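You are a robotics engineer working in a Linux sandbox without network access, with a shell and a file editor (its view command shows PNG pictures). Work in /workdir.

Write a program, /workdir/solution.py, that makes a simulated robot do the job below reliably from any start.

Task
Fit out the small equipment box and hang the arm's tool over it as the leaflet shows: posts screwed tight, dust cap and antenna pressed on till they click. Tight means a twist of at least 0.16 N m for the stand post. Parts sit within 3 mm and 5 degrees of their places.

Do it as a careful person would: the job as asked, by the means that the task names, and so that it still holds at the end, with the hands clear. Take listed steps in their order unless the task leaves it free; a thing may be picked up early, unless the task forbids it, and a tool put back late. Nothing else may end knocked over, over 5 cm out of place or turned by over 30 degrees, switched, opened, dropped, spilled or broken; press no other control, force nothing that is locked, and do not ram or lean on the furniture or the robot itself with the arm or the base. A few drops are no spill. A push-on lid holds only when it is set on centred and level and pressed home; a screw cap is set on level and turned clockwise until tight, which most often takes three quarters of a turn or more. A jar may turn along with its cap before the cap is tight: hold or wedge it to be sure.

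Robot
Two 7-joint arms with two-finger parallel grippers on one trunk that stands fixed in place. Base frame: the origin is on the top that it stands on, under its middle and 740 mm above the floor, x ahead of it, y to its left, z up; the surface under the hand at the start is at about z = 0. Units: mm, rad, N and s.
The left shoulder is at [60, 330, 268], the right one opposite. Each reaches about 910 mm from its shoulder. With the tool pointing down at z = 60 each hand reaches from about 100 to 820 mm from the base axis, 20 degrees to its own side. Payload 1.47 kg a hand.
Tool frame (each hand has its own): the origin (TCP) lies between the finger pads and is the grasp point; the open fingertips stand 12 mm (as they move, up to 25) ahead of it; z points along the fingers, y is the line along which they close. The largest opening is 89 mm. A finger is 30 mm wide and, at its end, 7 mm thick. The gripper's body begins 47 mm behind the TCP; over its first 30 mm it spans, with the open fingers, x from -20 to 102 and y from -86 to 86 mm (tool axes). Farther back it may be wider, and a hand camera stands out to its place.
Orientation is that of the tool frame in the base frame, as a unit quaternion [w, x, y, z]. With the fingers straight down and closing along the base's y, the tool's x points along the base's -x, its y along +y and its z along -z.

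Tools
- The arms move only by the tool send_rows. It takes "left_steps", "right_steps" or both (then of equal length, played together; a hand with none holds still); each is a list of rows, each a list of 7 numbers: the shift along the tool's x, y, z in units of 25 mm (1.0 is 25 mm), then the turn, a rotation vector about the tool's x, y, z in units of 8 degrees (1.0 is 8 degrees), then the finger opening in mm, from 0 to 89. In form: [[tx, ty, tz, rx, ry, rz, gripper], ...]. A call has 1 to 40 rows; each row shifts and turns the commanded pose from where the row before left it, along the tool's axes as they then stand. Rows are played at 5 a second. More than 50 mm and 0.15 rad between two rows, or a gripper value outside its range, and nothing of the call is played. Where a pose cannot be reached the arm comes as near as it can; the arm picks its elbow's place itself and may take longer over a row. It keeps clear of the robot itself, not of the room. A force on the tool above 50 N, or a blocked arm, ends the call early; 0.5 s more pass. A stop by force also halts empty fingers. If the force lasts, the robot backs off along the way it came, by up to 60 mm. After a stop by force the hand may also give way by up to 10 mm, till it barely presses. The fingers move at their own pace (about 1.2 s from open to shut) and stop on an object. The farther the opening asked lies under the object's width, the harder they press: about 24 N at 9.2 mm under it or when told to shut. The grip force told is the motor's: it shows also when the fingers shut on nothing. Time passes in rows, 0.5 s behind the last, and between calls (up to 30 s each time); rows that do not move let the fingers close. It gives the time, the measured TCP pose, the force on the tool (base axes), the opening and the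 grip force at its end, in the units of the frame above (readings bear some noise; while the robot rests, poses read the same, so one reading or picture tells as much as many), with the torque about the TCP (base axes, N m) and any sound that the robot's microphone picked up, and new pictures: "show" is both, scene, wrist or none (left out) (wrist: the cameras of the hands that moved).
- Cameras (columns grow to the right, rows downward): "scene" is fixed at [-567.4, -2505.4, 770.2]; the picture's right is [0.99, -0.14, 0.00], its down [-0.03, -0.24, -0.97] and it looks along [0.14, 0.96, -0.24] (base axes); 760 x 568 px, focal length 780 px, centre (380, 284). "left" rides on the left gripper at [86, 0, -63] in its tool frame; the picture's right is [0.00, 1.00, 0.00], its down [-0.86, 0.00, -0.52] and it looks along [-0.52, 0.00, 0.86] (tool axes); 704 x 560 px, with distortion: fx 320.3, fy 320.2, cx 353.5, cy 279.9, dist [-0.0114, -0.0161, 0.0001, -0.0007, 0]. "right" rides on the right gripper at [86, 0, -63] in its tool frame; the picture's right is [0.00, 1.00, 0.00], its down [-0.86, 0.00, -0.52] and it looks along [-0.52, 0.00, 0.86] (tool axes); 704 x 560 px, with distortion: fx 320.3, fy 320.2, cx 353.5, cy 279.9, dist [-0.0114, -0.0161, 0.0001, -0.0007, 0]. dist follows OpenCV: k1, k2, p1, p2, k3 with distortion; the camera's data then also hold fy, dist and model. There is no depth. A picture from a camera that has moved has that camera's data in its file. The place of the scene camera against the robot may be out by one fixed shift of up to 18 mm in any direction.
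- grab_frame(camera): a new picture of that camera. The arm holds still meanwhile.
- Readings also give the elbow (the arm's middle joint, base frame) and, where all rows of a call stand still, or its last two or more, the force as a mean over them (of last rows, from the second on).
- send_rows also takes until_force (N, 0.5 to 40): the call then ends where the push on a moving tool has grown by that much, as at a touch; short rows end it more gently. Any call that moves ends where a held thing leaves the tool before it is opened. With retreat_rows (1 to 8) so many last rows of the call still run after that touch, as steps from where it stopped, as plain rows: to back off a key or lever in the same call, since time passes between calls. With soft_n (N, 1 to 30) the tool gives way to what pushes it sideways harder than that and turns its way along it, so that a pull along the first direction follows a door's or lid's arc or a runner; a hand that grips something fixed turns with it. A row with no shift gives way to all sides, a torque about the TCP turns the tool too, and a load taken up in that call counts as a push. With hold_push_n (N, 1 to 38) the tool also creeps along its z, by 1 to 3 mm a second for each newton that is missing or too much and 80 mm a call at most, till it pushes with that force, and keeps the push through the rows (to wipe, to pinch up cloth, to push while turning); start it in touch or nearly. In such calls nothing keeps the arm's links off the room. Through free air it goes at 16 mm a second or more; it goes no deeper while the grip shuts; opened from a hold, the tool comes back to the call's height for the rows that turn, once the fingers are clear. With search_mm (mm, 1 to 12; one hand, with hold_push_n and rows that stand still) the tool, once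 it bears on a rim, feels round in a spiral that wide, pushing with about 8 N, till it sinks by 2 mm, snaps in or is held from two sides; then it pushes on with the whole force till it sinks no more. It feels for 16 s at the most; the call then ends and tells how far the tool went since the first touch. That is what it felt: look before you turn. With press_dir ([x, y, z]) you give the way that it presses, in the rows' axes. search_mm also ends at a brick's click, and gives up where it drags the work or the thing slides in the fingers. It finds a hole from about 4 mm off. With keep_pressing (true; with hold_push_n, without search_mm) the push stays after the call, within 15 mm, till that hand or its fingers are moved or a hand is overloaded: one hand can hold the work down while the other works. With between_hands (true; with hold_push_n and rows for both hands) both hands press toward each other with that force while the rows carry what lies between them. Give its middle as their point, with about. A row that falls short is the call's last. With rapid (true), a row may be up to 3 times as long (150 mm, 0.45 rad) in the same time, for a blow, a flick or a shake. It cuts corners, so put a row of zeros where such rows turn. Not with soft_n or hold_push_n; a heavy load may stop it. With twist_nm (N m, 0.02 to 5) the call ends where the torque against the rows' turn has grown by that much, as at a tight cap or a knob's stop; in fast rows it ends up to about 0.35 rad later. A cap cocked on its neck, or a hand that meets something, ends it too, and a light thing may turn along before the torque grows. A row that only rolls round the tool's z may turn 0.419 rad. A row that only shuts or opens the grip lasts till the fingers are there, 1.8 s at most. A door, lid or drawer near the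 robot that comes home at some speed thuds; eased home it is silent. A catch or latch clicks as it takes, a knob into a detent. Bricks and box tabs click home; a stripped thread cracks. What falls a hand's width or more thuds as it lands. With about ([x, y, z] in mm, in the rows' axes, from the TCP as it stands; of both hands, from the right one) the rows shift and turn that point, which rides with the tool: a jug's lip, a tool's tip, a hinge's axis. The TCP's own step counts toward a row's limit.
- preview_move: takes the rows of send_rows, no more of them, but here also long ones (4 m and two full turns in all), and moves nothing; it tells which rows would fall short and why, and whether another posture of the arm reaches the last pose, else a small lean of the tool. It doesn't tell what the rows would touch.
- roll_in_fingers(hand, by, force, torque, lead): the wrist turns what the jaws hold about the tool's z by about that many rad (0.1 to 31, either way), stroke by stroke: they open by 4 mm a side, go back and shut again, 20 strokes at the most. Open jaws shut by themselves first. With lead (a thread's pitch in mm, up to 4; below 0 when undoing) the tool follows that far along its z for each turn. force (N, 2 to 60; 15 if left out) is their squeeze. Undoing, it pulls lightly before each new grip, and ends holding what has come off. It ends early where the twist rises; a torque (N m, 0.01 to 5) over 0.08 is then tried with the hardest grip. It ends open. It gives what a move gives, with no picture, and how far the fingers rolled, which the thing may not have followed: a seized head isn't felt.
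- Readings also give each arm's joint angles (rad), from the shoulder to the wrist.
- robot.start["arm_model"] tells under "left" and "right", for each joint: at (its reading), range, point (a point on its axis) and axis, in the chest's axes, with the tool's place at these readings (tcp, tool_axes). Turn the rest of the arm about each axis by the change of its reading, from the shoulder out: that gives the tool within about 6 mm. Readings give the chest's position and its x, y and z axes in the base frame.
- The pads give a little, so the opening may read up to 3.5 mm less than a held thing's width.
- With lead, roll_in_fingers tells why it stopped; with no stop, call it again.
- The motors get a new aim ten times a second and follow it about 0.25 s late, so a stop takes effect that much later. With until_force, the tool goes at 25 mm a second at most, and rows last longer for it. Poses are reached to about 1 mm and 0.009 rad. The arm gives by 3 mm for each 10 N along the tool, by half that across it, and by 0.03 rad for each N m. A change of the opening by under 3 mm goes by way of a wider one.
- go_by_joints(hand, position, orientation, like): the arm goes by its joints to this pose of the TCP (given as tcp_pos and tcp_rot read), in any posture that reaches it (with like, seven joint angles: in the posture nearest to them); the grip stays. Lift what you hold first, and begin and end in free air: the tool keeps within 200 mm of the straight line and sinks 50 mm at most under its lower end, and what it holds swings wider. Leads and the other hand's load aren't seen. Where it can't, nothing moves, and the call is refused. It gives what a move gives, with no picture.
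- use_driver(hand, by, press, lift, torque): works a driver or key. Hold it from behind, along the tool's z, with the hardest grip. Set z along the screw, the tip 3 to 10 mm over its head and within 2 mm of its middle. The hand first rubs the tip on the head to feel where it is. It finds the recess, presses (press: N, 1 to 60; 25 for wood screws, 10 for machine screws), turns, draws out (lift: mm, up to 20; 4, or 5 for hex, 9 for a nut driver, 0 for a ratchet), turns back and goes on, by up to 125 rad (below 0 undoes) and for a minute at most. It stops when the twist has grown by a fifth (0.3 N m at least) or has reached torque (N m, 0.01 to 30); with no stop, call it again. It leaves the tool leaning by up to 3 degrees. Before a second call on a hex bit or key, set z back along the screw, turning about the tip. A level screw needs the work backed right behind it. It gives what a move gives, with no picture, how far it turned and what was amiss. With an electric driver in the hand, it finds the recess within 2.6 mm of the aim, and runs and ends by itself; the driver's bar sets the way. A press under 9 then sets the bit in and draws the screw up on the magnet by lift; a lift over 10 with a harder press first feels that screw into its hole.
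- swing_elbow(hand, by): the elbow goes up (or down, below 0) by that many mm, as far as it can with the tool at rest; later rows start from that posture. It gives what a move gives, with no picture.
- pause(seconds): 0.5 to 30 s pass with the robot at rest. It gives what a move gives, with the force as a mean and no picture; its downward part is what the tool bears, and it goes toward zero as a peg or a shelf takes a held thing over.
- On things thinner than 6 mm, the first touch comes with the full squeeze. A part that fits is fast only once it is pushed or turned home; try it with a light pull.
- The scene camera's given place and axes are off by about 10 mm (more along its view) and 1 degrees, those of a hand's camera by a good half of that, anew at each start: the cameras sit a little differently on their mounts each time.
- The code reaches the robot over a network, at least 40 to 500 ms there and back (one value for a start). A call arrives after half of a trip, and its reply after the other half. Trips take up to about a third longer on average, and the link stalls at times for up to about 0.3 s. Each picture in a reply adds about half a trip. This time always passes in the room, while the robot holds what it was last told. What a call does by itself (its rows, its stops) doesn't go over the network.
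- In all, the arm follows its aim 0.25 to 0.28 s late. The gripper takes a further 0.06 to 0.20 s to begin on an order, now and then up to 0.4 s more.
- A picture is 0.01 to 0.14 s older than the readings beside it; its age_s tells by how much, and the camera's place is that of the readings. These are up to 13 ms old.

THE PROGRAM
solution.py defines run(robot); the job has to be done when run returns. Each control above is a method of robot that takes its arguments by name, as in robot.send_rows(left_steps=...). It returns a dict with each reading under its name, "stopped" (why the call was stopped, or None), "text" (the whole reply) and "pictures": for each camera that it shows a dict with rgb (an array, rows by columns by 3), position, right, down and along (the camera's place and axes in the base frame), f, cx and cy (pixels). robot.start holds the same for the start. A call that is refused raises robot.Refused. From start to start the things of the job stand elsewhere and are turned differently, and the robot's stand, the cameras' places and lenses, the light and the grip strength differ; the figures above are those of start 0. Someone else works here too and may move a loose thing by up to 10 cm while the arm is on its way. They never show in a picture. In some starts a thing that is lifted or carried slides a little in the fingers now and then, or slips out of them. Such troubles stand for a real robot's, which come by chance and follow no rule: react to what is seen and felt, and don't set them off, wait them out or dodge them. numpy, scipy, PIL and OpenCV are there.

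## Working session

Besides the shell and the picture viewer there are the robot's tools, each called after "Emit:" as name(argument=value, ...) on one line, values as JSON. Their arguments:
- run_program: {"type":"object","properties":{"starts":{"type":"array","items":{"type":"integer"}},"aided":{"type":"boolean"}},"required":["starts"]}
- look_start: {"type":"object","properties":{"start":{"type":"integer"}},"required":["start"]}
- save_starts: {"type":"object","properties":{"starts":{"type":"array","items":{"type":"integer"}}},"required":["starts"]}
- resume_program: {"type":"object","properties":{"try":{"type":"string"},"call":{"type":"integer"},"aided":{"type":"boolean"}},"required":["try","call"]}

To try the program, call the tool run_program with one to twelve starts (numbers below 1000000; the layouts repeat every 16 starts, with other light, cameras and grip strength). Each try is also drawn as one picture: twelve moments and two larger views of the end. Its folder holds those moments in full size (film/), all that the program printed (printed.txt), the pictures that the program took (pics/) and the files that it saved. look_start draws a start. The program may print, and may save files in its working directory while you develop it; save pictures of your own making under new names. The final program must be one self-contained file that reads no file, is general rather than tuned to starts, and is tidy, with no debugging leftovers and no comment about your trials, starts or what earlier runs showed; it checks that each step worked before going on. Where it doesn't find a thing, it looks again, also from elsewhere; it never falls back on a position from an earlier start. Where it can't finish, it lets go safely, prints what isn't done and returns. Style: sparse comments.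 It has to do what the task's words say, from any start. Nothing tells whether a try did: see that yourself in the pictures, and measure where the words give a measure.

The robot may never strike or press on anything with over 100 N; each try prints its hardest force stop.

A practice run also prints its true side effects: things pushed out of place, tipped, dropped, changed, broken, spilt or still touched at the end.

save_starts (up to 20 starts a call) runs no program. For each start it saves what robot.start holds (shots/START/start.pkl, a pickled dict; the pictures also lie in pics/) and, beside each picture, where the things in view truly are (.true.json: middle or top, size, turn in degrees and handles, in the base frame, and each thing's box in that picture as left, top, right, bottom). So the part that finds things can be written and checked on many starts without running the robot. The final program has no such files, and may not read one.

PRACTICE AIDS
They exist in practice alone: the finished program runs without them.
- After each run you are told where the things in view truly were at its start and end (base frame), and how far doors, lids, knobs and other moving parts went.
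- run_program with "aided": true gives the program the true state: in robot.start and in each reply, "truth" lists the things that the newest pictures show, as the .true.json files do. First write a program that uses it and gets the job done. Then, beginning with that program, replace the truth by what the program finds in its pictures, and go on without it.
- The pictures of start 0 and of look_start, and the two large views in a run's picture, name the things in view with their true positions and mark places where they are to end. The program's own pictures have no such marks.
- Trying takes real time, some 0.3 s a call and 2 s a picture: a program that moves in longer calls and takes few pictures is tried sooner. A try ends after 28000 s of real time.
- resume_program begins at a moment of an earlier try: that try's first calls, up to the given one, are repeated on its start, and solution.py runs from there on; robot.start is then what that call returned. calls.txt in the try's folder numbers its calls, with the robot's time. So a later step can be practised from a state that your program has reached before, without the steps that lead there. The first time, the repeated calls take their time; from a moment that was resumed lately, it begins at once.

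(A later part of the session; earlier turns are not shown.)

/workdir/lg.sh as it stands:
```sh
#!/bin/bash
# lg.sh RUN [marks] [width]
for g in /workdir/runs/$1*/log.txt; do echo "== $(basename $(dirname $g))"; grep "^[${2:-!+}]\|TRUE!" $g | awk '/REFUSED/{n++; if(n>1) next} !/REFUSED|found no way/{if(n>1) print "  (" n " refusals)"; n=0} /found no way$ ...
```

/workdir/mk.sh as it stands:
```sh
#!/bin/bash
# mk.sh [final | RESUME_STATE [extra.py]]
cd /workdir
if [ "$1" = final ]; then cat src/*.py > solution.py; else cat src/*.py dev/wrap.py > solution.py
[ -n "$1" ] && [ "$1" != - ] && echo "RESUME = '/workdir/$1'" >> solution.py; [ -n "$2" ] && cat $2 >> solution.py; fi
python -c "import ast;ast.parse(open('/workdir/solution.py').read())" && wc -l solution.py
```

Emit:
run_program(starts=[120,121,122,123,124,125,126,127,133,134,130,131], aided=true)

```text
start 120: the program ran to its end; ended at 903 s after 423 calls; force stops 0; side effects: none; picture: runs/034_start120/film.png
truly, at the start (base frame, mm): small oblong nest middle [190.0, -371.0, 27.0], turned 60.0 degrees; red lock pin middle [35.0, -111.0, 8.0], turned -66.0 degrees; red lock pin middle [491.0, -209.0, 8.0], turned 121.0 degrees; tool bridge middle [348.0, 251.0, 6.0], turned -2.0 degrees; gripper tool middle [217.0, 420.0, 65.0], turned -101.0 degrees; yellow dust cap middle [132.0, 100.0, 10.0], turned -84.0 degrees; stub antenna middle [361.0, -235.0, 77.0], turned -80.0 degrees; stand post middle [404.0, -187.0, 88.0], turned -80.0 degrees; stand post middle [417.0, -266.0, 88.0], turned -80.0 degrees; peg block middle [361.0, -235.0, 19.0], turned -80.0 degrees; tool stand leaflet middle [613.0, 105.0, 133.0], turned -95.0 degrees; small equipment box middle [360.0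, 10.0, 50.0], turned -90.0 degrees; transit cradle middle [340.0, 370.0, 53.0], turned -90.0 degrees
truly, at the end (base frame, mm): small round nest middle [311.0, 108.0, 97.0], turned 72.0 degrees; small oblong nest middle [310.0, -78.0, 97.0], turned -90.0 degrees; red lock pin middle [396.0, -34.0, 195.0], turned 169.0 degrees; red lock pin middle [397.0, 56.0, 195.0], turned -29.0 degrees; tool bridge middle [396.0, 11.0, 181.0], turned -90.0 degrees; gripper tool middle [397.0, 11.0, 158.0], turned 90.0 degrees; yellow dust cap middle [302.0, 18.0, 98.0], turned -56.0 degrees; stub antenna middle [430.0, -123.0, 127.0], turned -120.0 degrees; stand post middle [396.0, -75.0, 132.0], turned -65.0 degrees; stand post middle [396.0, 95.0, 132.0], turned -41.0 degrees; transit cradle middle [340.0, 370.0, 53.0], turned -90.0 degrees
The box is fitted out and the tool hangs over it.

start 121: the program did not end by itself; ended at 1303 s after 543 calls; force stops 0; side effects: ts cap is still touched; picture: runs/034_start121/film.png
truly, at the start (base frame, mm): small round nest middle [183.0, -73.0, 27.0], turned 9.0 degrees; small oblong nest middle [522.0, -452.0, 27.0], turned 30.0 degrees; red lock pin middle [209.0, -559.0, 8.0], turned 134.0 degrees; red lock pin middle [184.0, -230.0, 8.0], turned 70.0 degrees; tool bridge middle [400.0, 40.0, 6.0], turned -6.0 degrees; yellow dust cap middle [200.0, 161.0, 10.0], turned 44.0 degrees; stub antenna middle [361.0, -489.0, 77.0], turned -65.0 degrees; stand post middle [389.0, -432.0, 88.0], turned -65.0 degrees; stand post middle [423.0, -504.0, 88.0], turned -65.0 degrees; peg block middle [361.0, -489.0, 19.0], turned -65.0 degrees; small equipment box middle [360.0, -190.0, 50.0],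 turned -90.0 degrees; transit cradle middle [340.0, 170.0, 53.0], turned -90.0 degrees; tool stand leaflet middle [631.0, -181.0, 133.0], turned -89.0 degrees
truly, at the end (base frame, mm): small round nest middle [310.0, -92.0, 97.0], turned 9.0 degrees; small oblong nest middle [310.0, -278.0, 97.0], turned 90.0 degrees; red lock pin middle [209.0, -559.0, 8.0], turned 134.0 degrees; red lock pin middle [220.0, 22.0, 8.0], turned 90.0 degrees; tool bridge middle [400.0, 40.0, 6.0], turned -6.0 degrees; gripper tool middle [115.0, 98.0, 65.0], turned 110.0 degrees; yellow dust cap middle [303.0, -181.0, 155.0], turned 104.0 degrees; stub antenna middle [430.0, -323.0, 127.0], turned -30.0 degrees; stand post middle [539.0, 259.0, 13.0], turned -90.0 degrees; stand post middle [396.0, -105.0, 132.0], turned -4.0 degrees; small equipment box middle [360.0, -190.0, 50.0], turned -90.0 degrees; tool stand leaflet middle [638.0, -179.0, 133.0], turned -87.0 degrees; peg block middle [361.0, -489.0, 19.0], turned -65.0 degrees; transit cradle middle [340.0, 170.0, 53.0], turned -90.0 degrees

start 122: the program did not end by itself; ended at 1238 s after 558 calls; force stops 0; side effects: ts tool is still touched; picture: runs/034_start122/film.png
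truly, at the start (base frame, mm): small round nest middle [151.0, 29.0, 27.0], turned 139.0 degrees; small oblong nest middle [188.0, -257.0, 27.0], turned 32.0 degrees; red lock pin middle [444.0, -365.0, 8.0], turned -171.0 degrees; red lock pin middle [496.0, -42.0, 8.0], turned -39.0 degrees; tool bridge middle [376.0, 210.0, 6.0], turned 1.0 degrees; gripper tool middle [208.0, 259.0, 65.0], turned 74.0 degrees; yellow dust cap middle [499.0, 408.0, 10.0], turned 110.0 degrees; stub antenna middle [376.0, -241.0, 77.0], turned -83.0 degrees; stand post middle [421.0, -196.0, 88.0], turned -83.0 degrees; stand post middle [431.0, -275.0, 88.0], turned -83.0 degrees; peg block middle [376.0, -241.0, 19.0], turned -83.0 degrees; small equipment box middle [360.0, 10.0, 50.0], turned -90.0 degrees; transit cradle middle [340.0, 370.0, 53.0], turned -90.0 degrees; tool stand leaflet middle [634.0, 10.0, 133.0], turned -90.0 degrees
truly, at the end (base frame, mm): small round nest middle [310.0, 109.0, 97.0], turned 128.0 degrees; small oblong nest middle [310.0, -78.0, 97.0], turned -90.0 degrees; red lock pin middle [444.0, -365.0, 8.0], turned -171.0 degrees; red lock pin middle [377.0, -480.0, 8.0], turned 0.0 degrees; tool bridge middle [396.0, 9.0, 181.0], turned -90.0 degrees; gripper tool middle [394.0, 9.0, 268.0], turned -90.0 degrees; yellow dust cap middle [302.0, 18.0, 98.0], turned -140.0 degrees; stub antenna middle [430.0, -123.0, 127.0], turned -120.0 degrees; stand post middle [396.0, 95.0, 132.0], turned -49.0 degrees; stand post middle [396.0, -75.0, 132.0], turned 77.0 degrees; small equipment box middle [360.0, 10.0, 50.0], turned -90.0 degrees; tool stand leaflet middle [634.0, 10.0, 133.0], turned -90.0 degrees; peg block middle [376.0, -241.0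, 19.0], turned -83.0 degrees

start 123: the program ran to its end; ended at 943 s after 390 calls; force stops 0; side effects: none; picture: runs/034_start123/film.png
truly, at the start (base frame, mm): small round nest middle [126.0, 18.0, 27.0], turned -109.0 degrees; small oblong nest middle [44.0, -197.0, 27.0], turned -107.0 degrees; red lock pin middle [139.0, -68.0, 8.0], turned 78.0 degrees; red lock pin middle [135.0, -116.0, 8.0], turned -69.0 degrees; tool bridge middle [397.0, 273.0, 6.0], turned 90.0 degrees; gripper tool middle [185.0, 329.0, 65.0], turned -90.0 degrees; yellow dust cap middle [124.0, 151.0, 10.0], turned -134.0 degrees; stub antenna middle [298.0, -287.0, 77.0], turned -87.0 degrees; stand post middle [346.0, -244.0, 88.0], turned -87.0 degrees; stand post middle [350.0, -324.0, 88.0], turned -87.0 degrees; tool stand leaflet middle [547.0, -97.0, 133.0], turned -94.0 degrees; small equipment box middle [310.0, -40.0, 50.0], turned -90.0 degrees; transit cradle middle [290.0, 320.0, 53.0], turned -90.0 degrees; peg block middle [298.0, -287.0, 19.0], turned -87.0 degrees
truly, at the end (base frame, mm): small round nest middle [260.0, 58.0, 97.0], turned -93.0 degrees; small oblong nest middle [260.0, -128.0, 97.0], turned -90.0 degrees; red lock pin middle [346.0, -85.0, 195.0], turned 169.0 degrees; red lock pin middle [345.0, 4.0, 195.0], turned -33.0 degrees; tool bridge middle [346.0, -41.0, 181.0], turned 90.0 degrees; gripper tool middle [346.0, -41.0, 158.0], turned 90.0 degrees; yellow dust cap middle [252.0, -32.0, 98.0], turned 5.0 degrees; stub antenna middle [380.0, -173.0, 127.0], turned -75.0 degrees; stand post middle [346.0, 45.0, 132.0], turned -68.0 degrees; stand post middle [346.0, -125.0, 132.0], turned -35.0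 degrees; transit cradle middle [290.0, 320.0, 53.0], turned -90.0 degrees
The box is fitted out and the tool hangs over it.

start 124: the program ran to its end; ended at 1025 s after 469 calls; force stops 0; side effects: none; picture: runs/034_start124/film.png
truly, at the start (base frame, mm): small round nest middle [44.0, 130.0, 27.0], turned 108.0 degrees; small oblong nest middle [215.0, -45.0, 27.0], turned -79.0 degrees; red lock pin middle [224.0, -157.0, 8.0], turned 34.0 degrees; tool bridge middle [389.0, 241.0, 6.0], turned -8.0 degrees; gripper tool middle [170.0, 89.0, 65.0], turned -102.0 degrees; yellow dust cap middle [543.0, 339.0, 10.0], turned -150.0 degrees; stub antenna middle [293.0, -279.0, 77.0], turned -116.0 degrees; stand post middle [356.0, -265.0, 88.0], turned -116.0 degrees; stand post middle [321.0, -337.0, 88.0], turned -116.0 degrees; transit cradle middle [340.0, 370.0, 53.0], turned -90.0 degrees; small equipment box middle [360.0, 10.0, 50.0], turned -90.0 degrees; tool stand leaflet middle [603.0, -74.0, 133.0], turned -92.0 degrees; peg block middle [293.0, -279.0, 19.0], turned -116.0 degrees
truly, at the end (base frame, mm): small round nest middle [310.0, 108.0, 97.0], turned -57.0 degrees; small oblong nest middle [310.0, -78.0, 97.0], turned -90.0 degrees; red lock pin middle [397.0, 56.0, 195.0], turned -19.0 degrees; red lock pin middle [396.0, -34.0, 195.0], turned -180.0 degrees; tool bridge middle [396.0, 11.0, 181.0], turned 90.0 degrees; gripper tool middle [396.0, 10.0, 158.0], turned 90.0 degrees; yellow dust cap middle [302.0, 18.0, 98.0], turned 147.0 degrees; stub antenna middle [430.0, -123.0, 127.0], turned -100.0 degrees; stand post middle [396.0, 95.0, 132.0], turned -79.0 degrees; stand post middle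 [396.0, -75.0, 132.0], turned -54.0 degrees; transit cradle middle [340.0, 370.0, 53.0], turned -90.0 degrees
The box is fitted out and the tool hangs over it.

start 125: the program ran to its end; ended at 947 s after 434 calls; force stops 0; side effects: none; picture: runs/034_start125/film.png
truly, at the start (base frame, mm): small round nest middle [554.0, 251.0, 27.0], turned -52.0 degrees; small oblong nest middle [74.0, 80.0, 27.0], turned 97.0 degrees; red lock pin middle [292.0, 211.0, 8.0], turned -90.0 degrees; red lock pin middle [372.0, -139.0, 8.0], turned 37.0 degrees; tool bridge middle [266.0, 310.0, 6.0], turned -144.0 degrees; gripper tool middle [476.0, 445.0, 65.0], turned -134.0 degrees; yellow dust cap middle [531.0, 338.0, 10.0], turned -169.0 degrees; stub antenna middle [177.0, -50.0, 77.0], turned -146.0 degrees; stand post middle [238.0, -69.0, 88.0], turned -146.0 degrees; stand post middle [172.0, -114.0, 88.0], turned -146.0 degrees; tool stand leaflet middle [608.0, -1.0, 133.0], turned -138.0 degrees; small equipment box middle [403.0, 106.0, 50.0], turned -135.0 degrees; transit cradle middle [643.0, 375.0, 53.0], turned -135.0 degrees; peg block middle [177.0, -50.0, 19.0], turned -146.0 degrees
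truly, at the end (base frame, mm): small round nest middle [437.0, 210.0, 97.0], turned 87.0 degrees; small oblong nest middle [306.0, 79.0, 97.0], turned -135.0 degrees; red lock pin middle [460.0, 113.0, 195.0], turned -15.0 degrees; red lock pin middle [398.0, 48.0, 195.0], turned -106.0 degrees; tool bridge middle [428.0, 80.0, 181.0], turned 45.0 degrees; gripper tool middle [429.0, 80.0, 158.0], turned -134.0 degrees; yellow dust cap middle [368.0, 153.0, 98.0], turned -168.0 degrees; stub antenna middle [359.0, -37.0, 127.0], turned -137.0 degrees; stand post middle [489.0, 141.0, 132.0], turned -116.0 degrees
The box is fitted out and the tool hangs over it.

start 126: the program ran to its end; ended at 1024 s after 428 calls; force stops 0; side effects: none; picture: runs/034_start126/film.png
truly, at the start (base frame, mm): small round nest middle [99.0, 213.0, 27.0], turned -161.0 degrees; small oblong nest middle [153.0, -48.0, 27.0], turned -97.0 degrees; red lock pin middle [444.0, -343.0, 8.0], turned 173.0 degrees; red lock pin middle [242.0, -150.0, 8.0], turned -174.0 degrees; tool bridge middle [359.0, 242.0, 6.0], turned 3.0 degrees; gripper tool middle [177.0, 89.0, 65.0], turned 64.0 degrees; yellow dust cap middle [237.0, 389.0, 10.0], turned 84.0 degrees; stub antenna middle [368.0, -243.0, 77.0], turned -98.0 degrees; stand post middle [424.0, -210.0, 88.0], turned -98.0 degrees; stand post middle [412.0, -289.0, 88.0], turned -98.0 degrees; transit cradle middle [340.0, 370.0, 53.0], turned -90.0 degrees; small equipment box middle [360.0, 10.0, 50.0], turned -90.0 degrees; peg block middle [368.0, -243.0, 19.0], turned -98.0 degrees; tool stand leaflet middle [584.0, 84.0, 133.0], turned -92.0 degrees
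truly, at the end (base frame, mm): small round nest middle [310.0, 108.0, 97.0], turned 169.0 degrees; small oblong nest middle [310.0, -78.0, 97.0], turned 90.0 degrees; red lock pin middle [397.0, -35.0, 195.0], turned -164.0 degrees; red lock pin middle [397.0, 55.0, 195.0], turned -41.0 degrees; tool bridge middle [397.0, 9.0, 181.0], turned 90.0 degrees; gripper tool middle [397.0, 9.0, 158.0], turned -90.0 degrees; yellow dust cap middle [302.0, 18.0, 98.0], turned -35.0 degrees; stub antenna middle [430.0, -123.0, 127.0], turned -135.0 degrees; stand post middle [396.0, -75.0, 132.0], turned -90.0 degrees; stand post middle [396.0, 95.0, 132.0], turned -50.0 degrees; transit cradle middle [340.0, 370.0, 53.0], turned -90.0 degrees
The box is fitted out and the tool hangs over it.

start 127: the program ran to its end; ended at 1159 s after 477 calls; force stops 0; side effects: none; picture: runs/034_start127/film.png
truly, at the start (base frame, mm): small round nest middle [439.0, 417.0, 27.0], turned 5.0 degrees; small oblong nest middle [211.0, 43.0, 27.0], turned -123.0 degrees; red lock pin middle [502.0, 101.0, 8.0], turned 1.0 degrees; red lock pin middle [227.0, -74.0, 8.0], turned -122.0 degrees; tool bridge middle [329.0, 283.0, 6.0], turned -8.0 degrees; gripper tool middle [252.0, 467.0, 65.0], turned -87.0 degrees; yellow dust cap middle [130.0, 90.0, 10.0], turned 137.0 degrees; stub antenna middle [249.0, -214.0, 77.0], turned -66.0 degrees; stand post middle [278.0, -157.0, 88.0], turned -66.0 degrees; stand post middle [311.0, -230.0, 88.0], turned -66.0 degrees; transit cradle middle [340.0, 420.0, 53.0], turned -90.0 degrees; small equipment box middle [360.0, 60.0, 50.0], turned -90.0 degrees; tool stand leaflet middle [634.0, 60.0, 133.0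], turned -90.0 degrees
truly, at the end (base frame, mm): small round nest middle [310.0, 158.0, 97.0], turned -55.0 degrees; small oblong nest middle [310.0, -28.0, 97.0], turned -90.0 degrees; red lock pin middle [397.0, 15.0, 195.0], turned -156.0 degrees; red lock pin middle [397.0, 104.0, 195.0], turned 4.0 degrees; tool bridge middle [397.0, 59.0, 181.0], turned -90.0 degrees; gripper tool middle [397.0, 60.0, 158.0], turned -90.0 degrees; yellow dust cap middle [302.0, 68.0, 98.0], turned 167.0 degrees; stub antenna middle [430.0, -73.0, 127.0], turned -90.0 degrees; stand post middle [396.0, 145.0, 132.0], turned -25.0 degrees; stand post middle [396.0, -25.0, 132.0], turned 62.0 degrees; transit cradle middle [340.0, 420.0, 53.0], turned -90.0 degrees
The box is fitted out and the tool hangs over it.

start 133: the program did not end by itself; ended at 1223 s after 547 calls; force stops 0; side effects: ts pin1 is still touched; picture: runs/034_start133/film.png
truly, at the start (base frame, mm): small round nest middle [161.0, 97.0, 27.0], turned 148.0 degrees; small oblong nest middle [156.0, -51.0, 27.0], turned 33.0 degrees; red lock pin middle [216.0, -171.0, 8.0], turned -177.0 degrees; red lock pin middle [122.0, -164.0, 8.0], turned 25.0 degrees; tool bridge middle [312.0, 313.0, 6.0], turned -1.0 degrees; gripper tool middle [197.0, 481.0, 65.0], turned 132.0 degrees; yellow dust cap middle [211.0, 190.0, 10.0], turned -92.0 degrees; stub antenna middle [340.0, -185.0, 77.0], turned -60.0 degrees; stand post middle [364.0, -125.0, 88.0], turned -60.0 degrees; stand post middle [404.0, -195.0, 88.0], turned -60.0 degrees; peg block middle [340.0, -185.0, 19.0], turned -60.0 degrees; small equipment box middle [360.0, 110.0, 50.0], turned -90.0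 degrees; transit cradle middle [340.0, 470.0, 53.0], turned -90.0 degrees; tool stand leaflet middle [613.0, 61.0, 133.0], turned -90.0 degrees
truly, at the end (base frame, mm): small round nest middle [310.0, 208.0, 97.0], turned 133.0 degrees; small oblong nest middle [310.0, 22.0, 97.0], turned 90.0 degrees; red lock pin middle [396.0, 66.0, 195.0], turned 173.0 degrees; red lock pin middle [104.0, -161.0, 81.0], turned 120.0 degrees; tool bridge middle [396.0, 111.0, 181.0], turned -90.0 degrees; gripper tool middle [396.0, 111.0, 158.0], turned 90.0 degrees; yellow dust cap middle [302.0, 118.0, 98.0], turned 27.0 degrees; stub antenna middle [430.0, -23.0, 127.0], turned 114.0 degrees; stand post middle [396.0, 195.0, 132.0], turned -9.0 degrees; stand post middle [396.0, 25.0, 132.0], turned 19.0 degrees; peg block middle [340.0, -185.0, 19.0], turned -60.0 degrees; small equipment box middle [360.0, 110.0, 50.0], turned -90.0 degrees; transit cradle middle [341.0, 469.0, 53.0], turned -89.0 degrees

start 134: the program did not end by itself; ended at 1302 s after 537 calls; force stops 0; side effects: ts pin1 on the floor; ts tool is still touched; picture: runs/034_start134/film.png
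truly, at the start (base frame, mm): small round nest middle [7.0, 226.0, 27.0], turned 57.0 degrees; small oblong nest middle [30.0, -150.0, 27.0], turned 104.0 degrees; red lock pin middle [274.0, -321.0, 8.0], turned 49.0 degrees; tool bridge middle [312.0, 223.0, 6.0], turned -2.0 degrees; gripper tool middle [331.0, 363.0, 39.0], turned -38.0 degrees; yellow dust cap middle [68.0, 153.0, 10.0], turned -160.0 degrees; stub antenna middle [312.0, -258.0, 77.0], turned -110.0 degrees; stand post middle [373.0, -237.0, 88.0], turned -110.0 degrees; stand post middle [346.0, -312.0, 88.0], turned -110.0 degrees; tool stand leaflet middle [530.0, 2.0, 133.0], turned -90.0 degrees; small equipment box middle [260.0, 10.0, 50.0], turned -90.0 degrees; transit cradle middle [219.0, 372.0, 53.0], turned -125.0 degrees; peg block middle [312.0, -258.0, 19.0], turned -110.0 degrees
truly, at the end (base frame, mm): small round nest middle [210.0, 108.0, 97.0], turned 87.0 degrees; small oblong nest middle [210.0, -78.0, 97.0], turned -90.0 degrees; red lock pin middle [380.0, -460.0, 8.0], turned 90.0 degrees; tool bridge middle [296.0, 9.0, 181.0], turned -90.0 degrees; gripper tool middle [343.0, 355.0, 199.0], turned -39.0 degrees; yellow dust cap middle [202.0, 18.0, 98.0], turned -177.0 degrees; stub antenna middle [330.0, -123.0, 127.0], turned -105.0 degrees; stand post middle [296.0, 95.0, 132.0], turned -24.0 degrees; transit cradle middle [219.0, 372.0, 53.0], turned -125.0 degrees; tool stand leaflet middle [530.0, 2.0, 133.0], turned -90.0 degrees; small equipment box middle [260.0, 10.0, 50.0], turned -90.0 degrees

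start 130: the program ran to its end; ended at 970 s after 473 calls; force stops 0; side effects: none; picture: runs/034_start130/film.png
truly, at the start (base frame, mm): small round nest middle [506.0, 354.0, 27.0], turned -13.0 degrees; small oblong nest middle [209.0, 37.0, 27.0], turned -53.0 degrees; red lock pin middle [270.0, -239.0, 8.0], turned -159.0 degrees; red lock pin middle [385.0, -338.0, 8.0], turned -32.0 degrees; tool bridge middle [404.0, 268.0, 6.0], turned -4.0 degrees; gripper tool middle [95.0, 214.0, 65.0], turned -41.0 degrees; yellow dust cap middle [131.0, 100.0, 10.0], turned 44.0 degrees; stub antenna middle [431.0, -210.0, 77.0], turned -89.0 degrees; stand post middle [480.0, -169.0, 88.0], turned -89.0 degrees; stand post middle [481.0, -249.0, 88.0], turned -89.0 degrees; small equipment box middle [360.0, 60.0, 50.0], turned -90.0 degrees; peg block middle [431.0, -210.0, 19.0], turned -89.0 degrees; transit cradle middle [340.0, 420.0, 53.0], turned -90.0 degrees; tool stand leaflet middle [638.0, 44.0, 133.0], turned -90.0 degrees
truly, at the end (base frame, mm): small round nest middle [310.0, 158.0, 97.0], turned -60.0 degrees; small oblong nest middle [310.0, -27.0, 97.0], turned -90.0 degrees; red lock pin middle [396.0, 105.0, 195.0], turned -30.0 degrees; red lock pin middle [396.0, 15.0, 195.0], turned 179.0 degrees; tool bridge middle [397.0, 60.0, 181.0], turned -90.0 degrees; gripper tool middle [397.0, 60.0, 158.0], turned 90.0 degrees; yellow dust cap middle [302.0, 68.0, 98.0], turned 59.0 degrees; stub antenna middle [430.0, -73.0, 127.0], turned 74.0 degrees; stand post middle [396.0, -25.0, 132.0], turned -49.0 degrees; stand post middle [396.0, 145.0, 132.0], turned 124.0 degrees; transit cradle middle [340.0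, 420.0, 53.0], turned -90.0 degrees
The box is fitted out and the tool hangs over it.

start 131: the program ran to its end; ended at 970 s after 463 calls; force stops 0; side effects: none; picture: runs/034_start131/film.png
truly, at the start (base frame, mm): small round nest middle [511.0, 203.0, 27.0], turned 33.0 degrees; small oblong nest middle [206.0, -189.0, 27.0], turned 145.0 degrees; red lock pin middle [472.0, -307.0, 8.0], turned -134.0 degrees; red lock pin middle [539.0, -367.0, 8.0], turned -138.0 degrees; tool bridge middle [332.0, 134.0, 6.0], turned -11.0 degrees; gripper tool middle [143.0, 188.0, 65.0], turned -103.0 degrees; yellow dust cap middle [119.0, -91.0, 10.0], turned 98.0 degrees; stub antenna middle [301.0, -390.0, 77.0], turned -85.0 degrees; stand post middle [347.0, -345.0, 88.0], turned -85.0 degrees; stand post middle [355.0, -425.0, 88.0], turned -85.0 degrees; small equipment box middle [360.0, -90.0, 50.0], turned -90.0 degrees; peg block middle [301.0, -390.0, 19.0], turned -85.0 degrees; tool stand leaflet middle [618.0, -85.0, 133.0], turned -87.0 degrees; transit cradle middle [340.0, 270.0, 53.0], turned -90.0 degrees
truly, at the end (base frame, mm): small round nest middle [310.0, 8.0, 97.0], turned 4.0 degrees; small oblong nest middle [310.0, -178.0, 97.0], turned 90.0 degrees; red lock pin middle [395.0, -136.0, 195.0], turned -167.0 degrees; red lock pin middle [396.0, -47.0, 195.0], turned -17.0 degrees; tool bridge middle [396.0, -91.0, 181.0], turned 90.0 degrees; gripper tool middle [396.0, -91.0, 158.0], turned 90.0 degrees; yellow dust cap middle [302.0, -82.0, 98.0], turned 71.0 degrees; stub antenna middle [430.0, -223.0, 127.0], turned -60.0 degrees; stand post middle [396.0, -175.0, 132.0], turned -14.0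 degrees; stand post middle [396.0, -5.0, 132.0], turned -9.0 degrees; peg block middle [301.0, -390.0, 19.0], turned -85.0 degrees; transit cradle middle [340.0, 270.0, 53.0], turned -90.0 degrees
The box is fitted out and the tool hangs over it.
```

```bash
cd /workdir && ./mk.sh final && wc -l solution.py && ./lg.sh 034_start121 '!+' 150 70
```

```text
2116 solution.py
2116 solution.py
== 034_start121
+ carry pin (184.9 -230.4 8) y70 l90 right tilt 75 w16 cost 10.5+6.1+0.5 VIA (220.5 20 8) y90 l90 flip #53 cpu 60
+ MOVE box (-7.8 -51.4 0)
+ carry post (389.7 -431.2 26) y-65 l0 right tilt 0 w26 cost 0.0+0.3+0.2   #84 cpu 63
! locate box [0.16, 0.66] (360.1 -189.7 0) y-90 l0  true(-0.1 -0.3 0) y-90 7s
! TROUBLE Changed the box may have been moved
+ carry post (389.6 -431.4 26) y-65 l0 right tilt 0 w26 cost 0.0+0.3+0.1   #99 cpu 72
+ INJECT post at (404.5 -399.9 227.3)
! #111 send r t220 (415.8 -367.6 228.4) F(0 -0.8 -0.3) w38.6  heard: thud
! TROUBLE Trouble the post slipped out of the fingers
! locate post [-0.0, 0.05, 0.04, 0.52, 0.08, 0.06, 0.52, 0.03, 0.08] (426.9 -372.6 13.2) y118 l90  true(-0.2 -0.3 -0.2) tilt90 49s
+ carry post (423.2 -503.9 26) y-65 l0 right tilt 0 w26 cost 0.0+0.1+0.1   #124 cpu 122
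+ carry post (426.9 -372.6 13.2) y118 l90 right tilt 90 w26 cost 7.3+0.8+1.9 VIA (540 281.5 13.2) y0 l90  #151 cpu 138
! 044r inhand2 0.55 (was 0.01) (-0.1 0.1 6.1)/-9.3 true(0.8 0.5 1) tilt80
! TROUBLE Changed the post has shifted
! 048r refit post 0.38 by (7.1 1.3 0)/(0 0 0.6) TRUE!(-7.8 -0.3 -0.2) tilt90
! locate post [0.58, 0.01, 0.09, 0.55, 0.0, 0.0, 0.53, -0.06, -0.06] (540.7 322.9 13.2) y0 l90  true(-0.8 -0.4 -0.2) tilt90 19s
+ carry post (540.7 322.9 13.2) y0 l90 left tilt 90 w26 cost 3.3+0.1+0.0 VIA (478.5 260 13.2) y90 l90  #199 cpu 178
+ carry post (478.2 259.1 13.2) y91 l90 left tilt 90 w26 cost 3.3+0.0+0.0 VIA (478.5 260 13.2) y90 l90  #223 cpu 195
+ carry post (478.4 258.9 13.2) y91 l90 left tilt 90 w26 cost 3.3+0.0+0.0 VIA (478.5 260 13.2) y90 l90  #246 cpu 212
+ carry post (479.5 259.1 13.2) y90 l90 left tilt 90 w26 cost 3.3+0.0+0.0 VIA (478.5 260 13.2) y90 l90  #269 cpu 231
+ carry post (478.1 259.4 13.2) y90 l90 left tilt 90 w26 cost 3.3+0.0+0.0 VIA (478.5 260 13.2) y90 l90  #292 cpu 250
! 084l inhand2 0.58 (was 0.38) (-1.6 0.2 -0.3)/-0.0 true(-0.4 0.4 -0.1) tilt90
+ carry post (478.5 260.3 13.2) y90 l90 left tilt 90 w26 cost 3.3+0.0+0.0 VIA (478.5 260 13.2) y90 l90  #315 cpu 267
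+ carry post (478.4 260.3 13.2) y90 l90 left tilt 90 w26 cost 3.3+0.0+0.0 VIA (478.5 260 13.2) y90 l90  #338 cpu 286
+ carry post (478.8 259.8 13.2) y91 l90 left tilt 90 w26 cost 3.3+0.0+0.0 VIA (478.5 260 13.2) y90 l90  #361 cpu 302
+ carry post (477.6 259.9 13.2) y91 l90 left tilt 90 w26 cost 3.3+0.0+0.0 VIA (478.5 260 13.2) y90 l90  #390 cpu 324
! #399 send l t992 (567.8 259.9 82.8) F(0.5 0.4 -0.5) w0.0  stopped in row 4 (left hand): the held thing left the tool; the commanded pose is now the 
! TROUBLE Trouble the post slipped out of the fingers
! locate post [-0.01, 0.15, 0.57, 0.0, 0.0, 0.56, -0.06, -0.06] (475.3 261.3 13.2) y91 l90  true(0.2 0.1 -0.2) tilt90 16s
+ carry post (475.3 261.3 13.2) y91 l90 left tilt 90 w26 cost 3.3+0.0+0.0 VIA (478.5 260 13.2) y90 l90  #411 cpu 354
+ carry post (478.7 261.1 13.2) y91 l90 left tilt 90 w26 cost 3.3+0.0+0.0 VIA (478.5 260 13.2) y90 l90  #434 cpu 368
! 132l refit post 0.53 by (-1.3 -2 0)/(0 0 0.5) true(0.3 0.6 -0.2) tilt90
! TROUBLE Hopeless the post could not be fitted
! SKIP post the post could not be fitted
+ carry round nest (182.9 -72.6 0) y0 l0 left tilt 0 w50 cost 0.0+0.1+0.0   #457 cpu 375
+ carry oblong nest (521.7 -452.2 0) y30 l0 right tilt 0 w45 cost 0.0+0.2+2.9   #479 cpu 380
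+ carry antenna (361 -488.8 26) y-65 l0 right tilt 0 w10 cost 0.0+0.4+0.2   #501 cpu 385
+ carry cap (199.9 161.1 0) y0 l0 right tilt 15 w25 cost 2.0+0.3+0.8   #520 cpu 392
! WATCHDOG
```

```bash
cd /workdir && ./lg.sh 034_start134 '!+' 150 70
```

```text
== 034_start134
+ carry pin (94.2 -20.3 8) y82 l90 right tilt 90 w16 cost 5.0+5.9+0.3 VIA (380.5 -460 8) y90 l90  #53 cpu 85
+ carry pin (274.4 -321.2 8) y49 l90 right tilt 90 w41 cost 15.2+14.0+0.3 VIA (460.5 -360 8) y90 l90 flip #73 cpu 92
! #91 go_b r t187 (540.3 -295.7 315.3) F(0 -0.8 0.6) w0.2  heard: thud stopped (right hand): the held thing left the tool; the commanded pose is now t
! #92 send r t188 (539.9 -295.2 314.2) F(-0.1 0.5 -0.1) w0.2  heard: thud, thud
! TROUBLE Trouble the pin slipped out of the fingers
! locate pin [0.57, 0.08, 0.08, 0.52, -0.06, -0.04] (381.1 -459.5 8) y90 l90  true(-0.6 -0.5 0) tilt90 15s
! locate pin [0.53, 0.47, 0.08, 0.08, 0.52, -0.06, -0.04] (380.8 -460 8) y91 l90  true(-0.3 0 0) tilt90 12s
+ carry post (373.2 -236.6 26) y-110 l0 right tilt 0 w26 cost 0.0+0.5+0.0   #114 cpu 148
+ INJECT post at (373.7 -237.2 184.8)
! TROUBLE Trouble the post slipped out of the fingers
! locate post [0.02, 0.03, 0.01, 0.1, 0.17, 0.04, 0.59, 0.07, 0.01] (380.9 -223.5 40.6) y164 l105  true(0 -0.6 -0.5) tilt105 55s
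+ carry post (346.1 -312 26) y-110 l0 right tilt 0 w26 cost 0.0+1.9+0.0   #137 cpu 207
+ MOVE box (-38.4 4.1 0)
+ carry post (380.9 -223.5 40.6) y164 l105 right tilt 90 w26 cost 4.3+2.5+1.4 VIA (500 -360 0) y0 l0  #163 cpu 211
! TROUBLE Trouble the fingers did not get to the post
! locate box [0.12, 0.59] (260.2 9.8 0) y-90 l0  true(-0.2 0.2 0) y-90 3s
! locate post [0.63] (380.8 -223.7 40.6) y164 l105  true(0.1 -0.4 -0.5) tilt105 0s
+ carry post (380.8 -223.7 40.6) y164 l105 right tilt 105 w26 cost 7.3+0.6+0.4 VIA (500 -298.5 13.2) y0 l90  #183 cpu 229
! 055r inhand2 0.63 (was 0.37) (-0.7 -0.1 3.2)/0.0 true(-0.1 0.1 0.1) tilt90
! 058r refit post 0.55 by (-1.6 -1.4 0) true(-0.3 0.4 -0.2) tilt90
+ carry post (498.4 -299.9 13.2) y-0 l90 right tilt 90 w26 cost 3.3+0.2+1.4 VIA (500 -360 0) y0 l0  #214 cpu 237
! 062r inhand2 0.56 (was 0.38) (-2 -0.1 0.4)/-0.0 true(0.1 -0.1 0.6)
+ carry post (499.9 -358.8 0) y0 l0 right tilt 0 w26 cost 0.0+0.1+0.2   #242 cpu 243
+ carry round nest (6.4 226.7 0) y0 l0 left tilt 30 w50 cost 4.1+3.3+0.3   #270 cpu 252
+ MOVE oblong nest (35.4 -9.7 0)
+ carry oblong nest (65.3 -159.5 0) y104 l0 right tilt 30 w77 cost 5.3+4.0+2.6   #295 cpu 261
! 076r refit oblong nest 0.78 by (-35.9 9.5 0) true(0.6 0.1 0) y104
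! TROUBLE Changed the oblong nest lies differently
+ carry oblong nest (29.4 -150.1 0) y104 l0 right tilt 15 w45 cost 1.5+5.7+0.4 VIA (500 -360 0) y90 l0  #301 cpu 269
! #310 send r t839 (29.5 -148 91) F(-0.4 1.4 -0.4) w0.0  stopped in row 4 (right hand): the held thing left the tool; the commanded pose is now the me
! TROUBLE Trouble the oblong nest slipped out of the fingers
! locate oblong nest [0.01, 0.72] (29.8 -149.9 0) y105 l0  true(0.2 -0.1 0) y105 7s
+ carry oblong nest (29.8 -149.9 0) y105 l0 right tilt 15 w45 cost 1.5+5.6+0.4 VIA (500 -360 0) y90 l0  #330 cpu 284
+ INJECT oblong nest at (75.7 -56.1 176)
! #341 send r t907 (97.7 -43.6 195.1) F(0.1 0.2 1) w56.7  heard: thud
! TROUBLE Trouble the oblong nest slipped out of the fingers
! locate oblong nest [0.02, 0.68] (125.2 118.2 0) y117 l0  true(-0.2 -0.2 0) y-63 11s
! locate oblong nest [0.68] (125.3 118.3 0) y117 l0  true(-0.3 -0.3 0) y-63 0s
+ carry oblong nest (125.3 118.3 0) y117 l0 left tilt 15 w52 cost 9.5+3.0+0.4 VIA (440 480 0) y0 l0  #377 cpu 304
+ carry oblong nest (438.8 481.1 0) y0 l0 left tilt 0 w77 cost 2.0+0.3+0.3   #404 cpu 308
! 102l inhand2 0.58 (was 0.27) (-1.1 0.4 2.2)/-0.0 true(0 -0.2 -0.7) y-90
+ carry antenna (312.4 -257.2 26) y-110 l0 left tilt 0 w10 cost 0.0+0.7+0.1   #433 cpu 318
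+ MOVE cap (-28.3 -32.2 0)
+ carry cap (39.6 121.4 0) y2 l0 right tilt 0 w25 cost 0.0+3.6+0.9   #458 cpu 327
! 114r refit cap 0.80 by (28.2 32.1 0) true(0.2 -0.4 0)
! TROUBLE Changed the cap lies differently
+ carry cap (67.8 153.4 0) y2 l0 left tilt 15 w25 cost 2.0+2.9+0.6   #466 cpu 330
! 117l inhand2 0.56 (was 0.26) (1.2 0.3 -2.1)/3.8 true(-0.1 1.7 -1.4)
+ carry bridge (312.2 223.3 0) y-2 l0 left tilt 0 w74 cost 4.0+1.2+0.2   #495 cpu 338
+ carry tool (283.8 400.6 13) y-38 l66 left tilt 30 w43 cost 4.2+1.9+0.5   #519 cpu 344
! 129l inhand2 0.59 (was -0.00) (-22.1 0.5 5.6)/-29.7 true(0 -0.2 0.3) y-39 tilt37
! WATCHDOG
```

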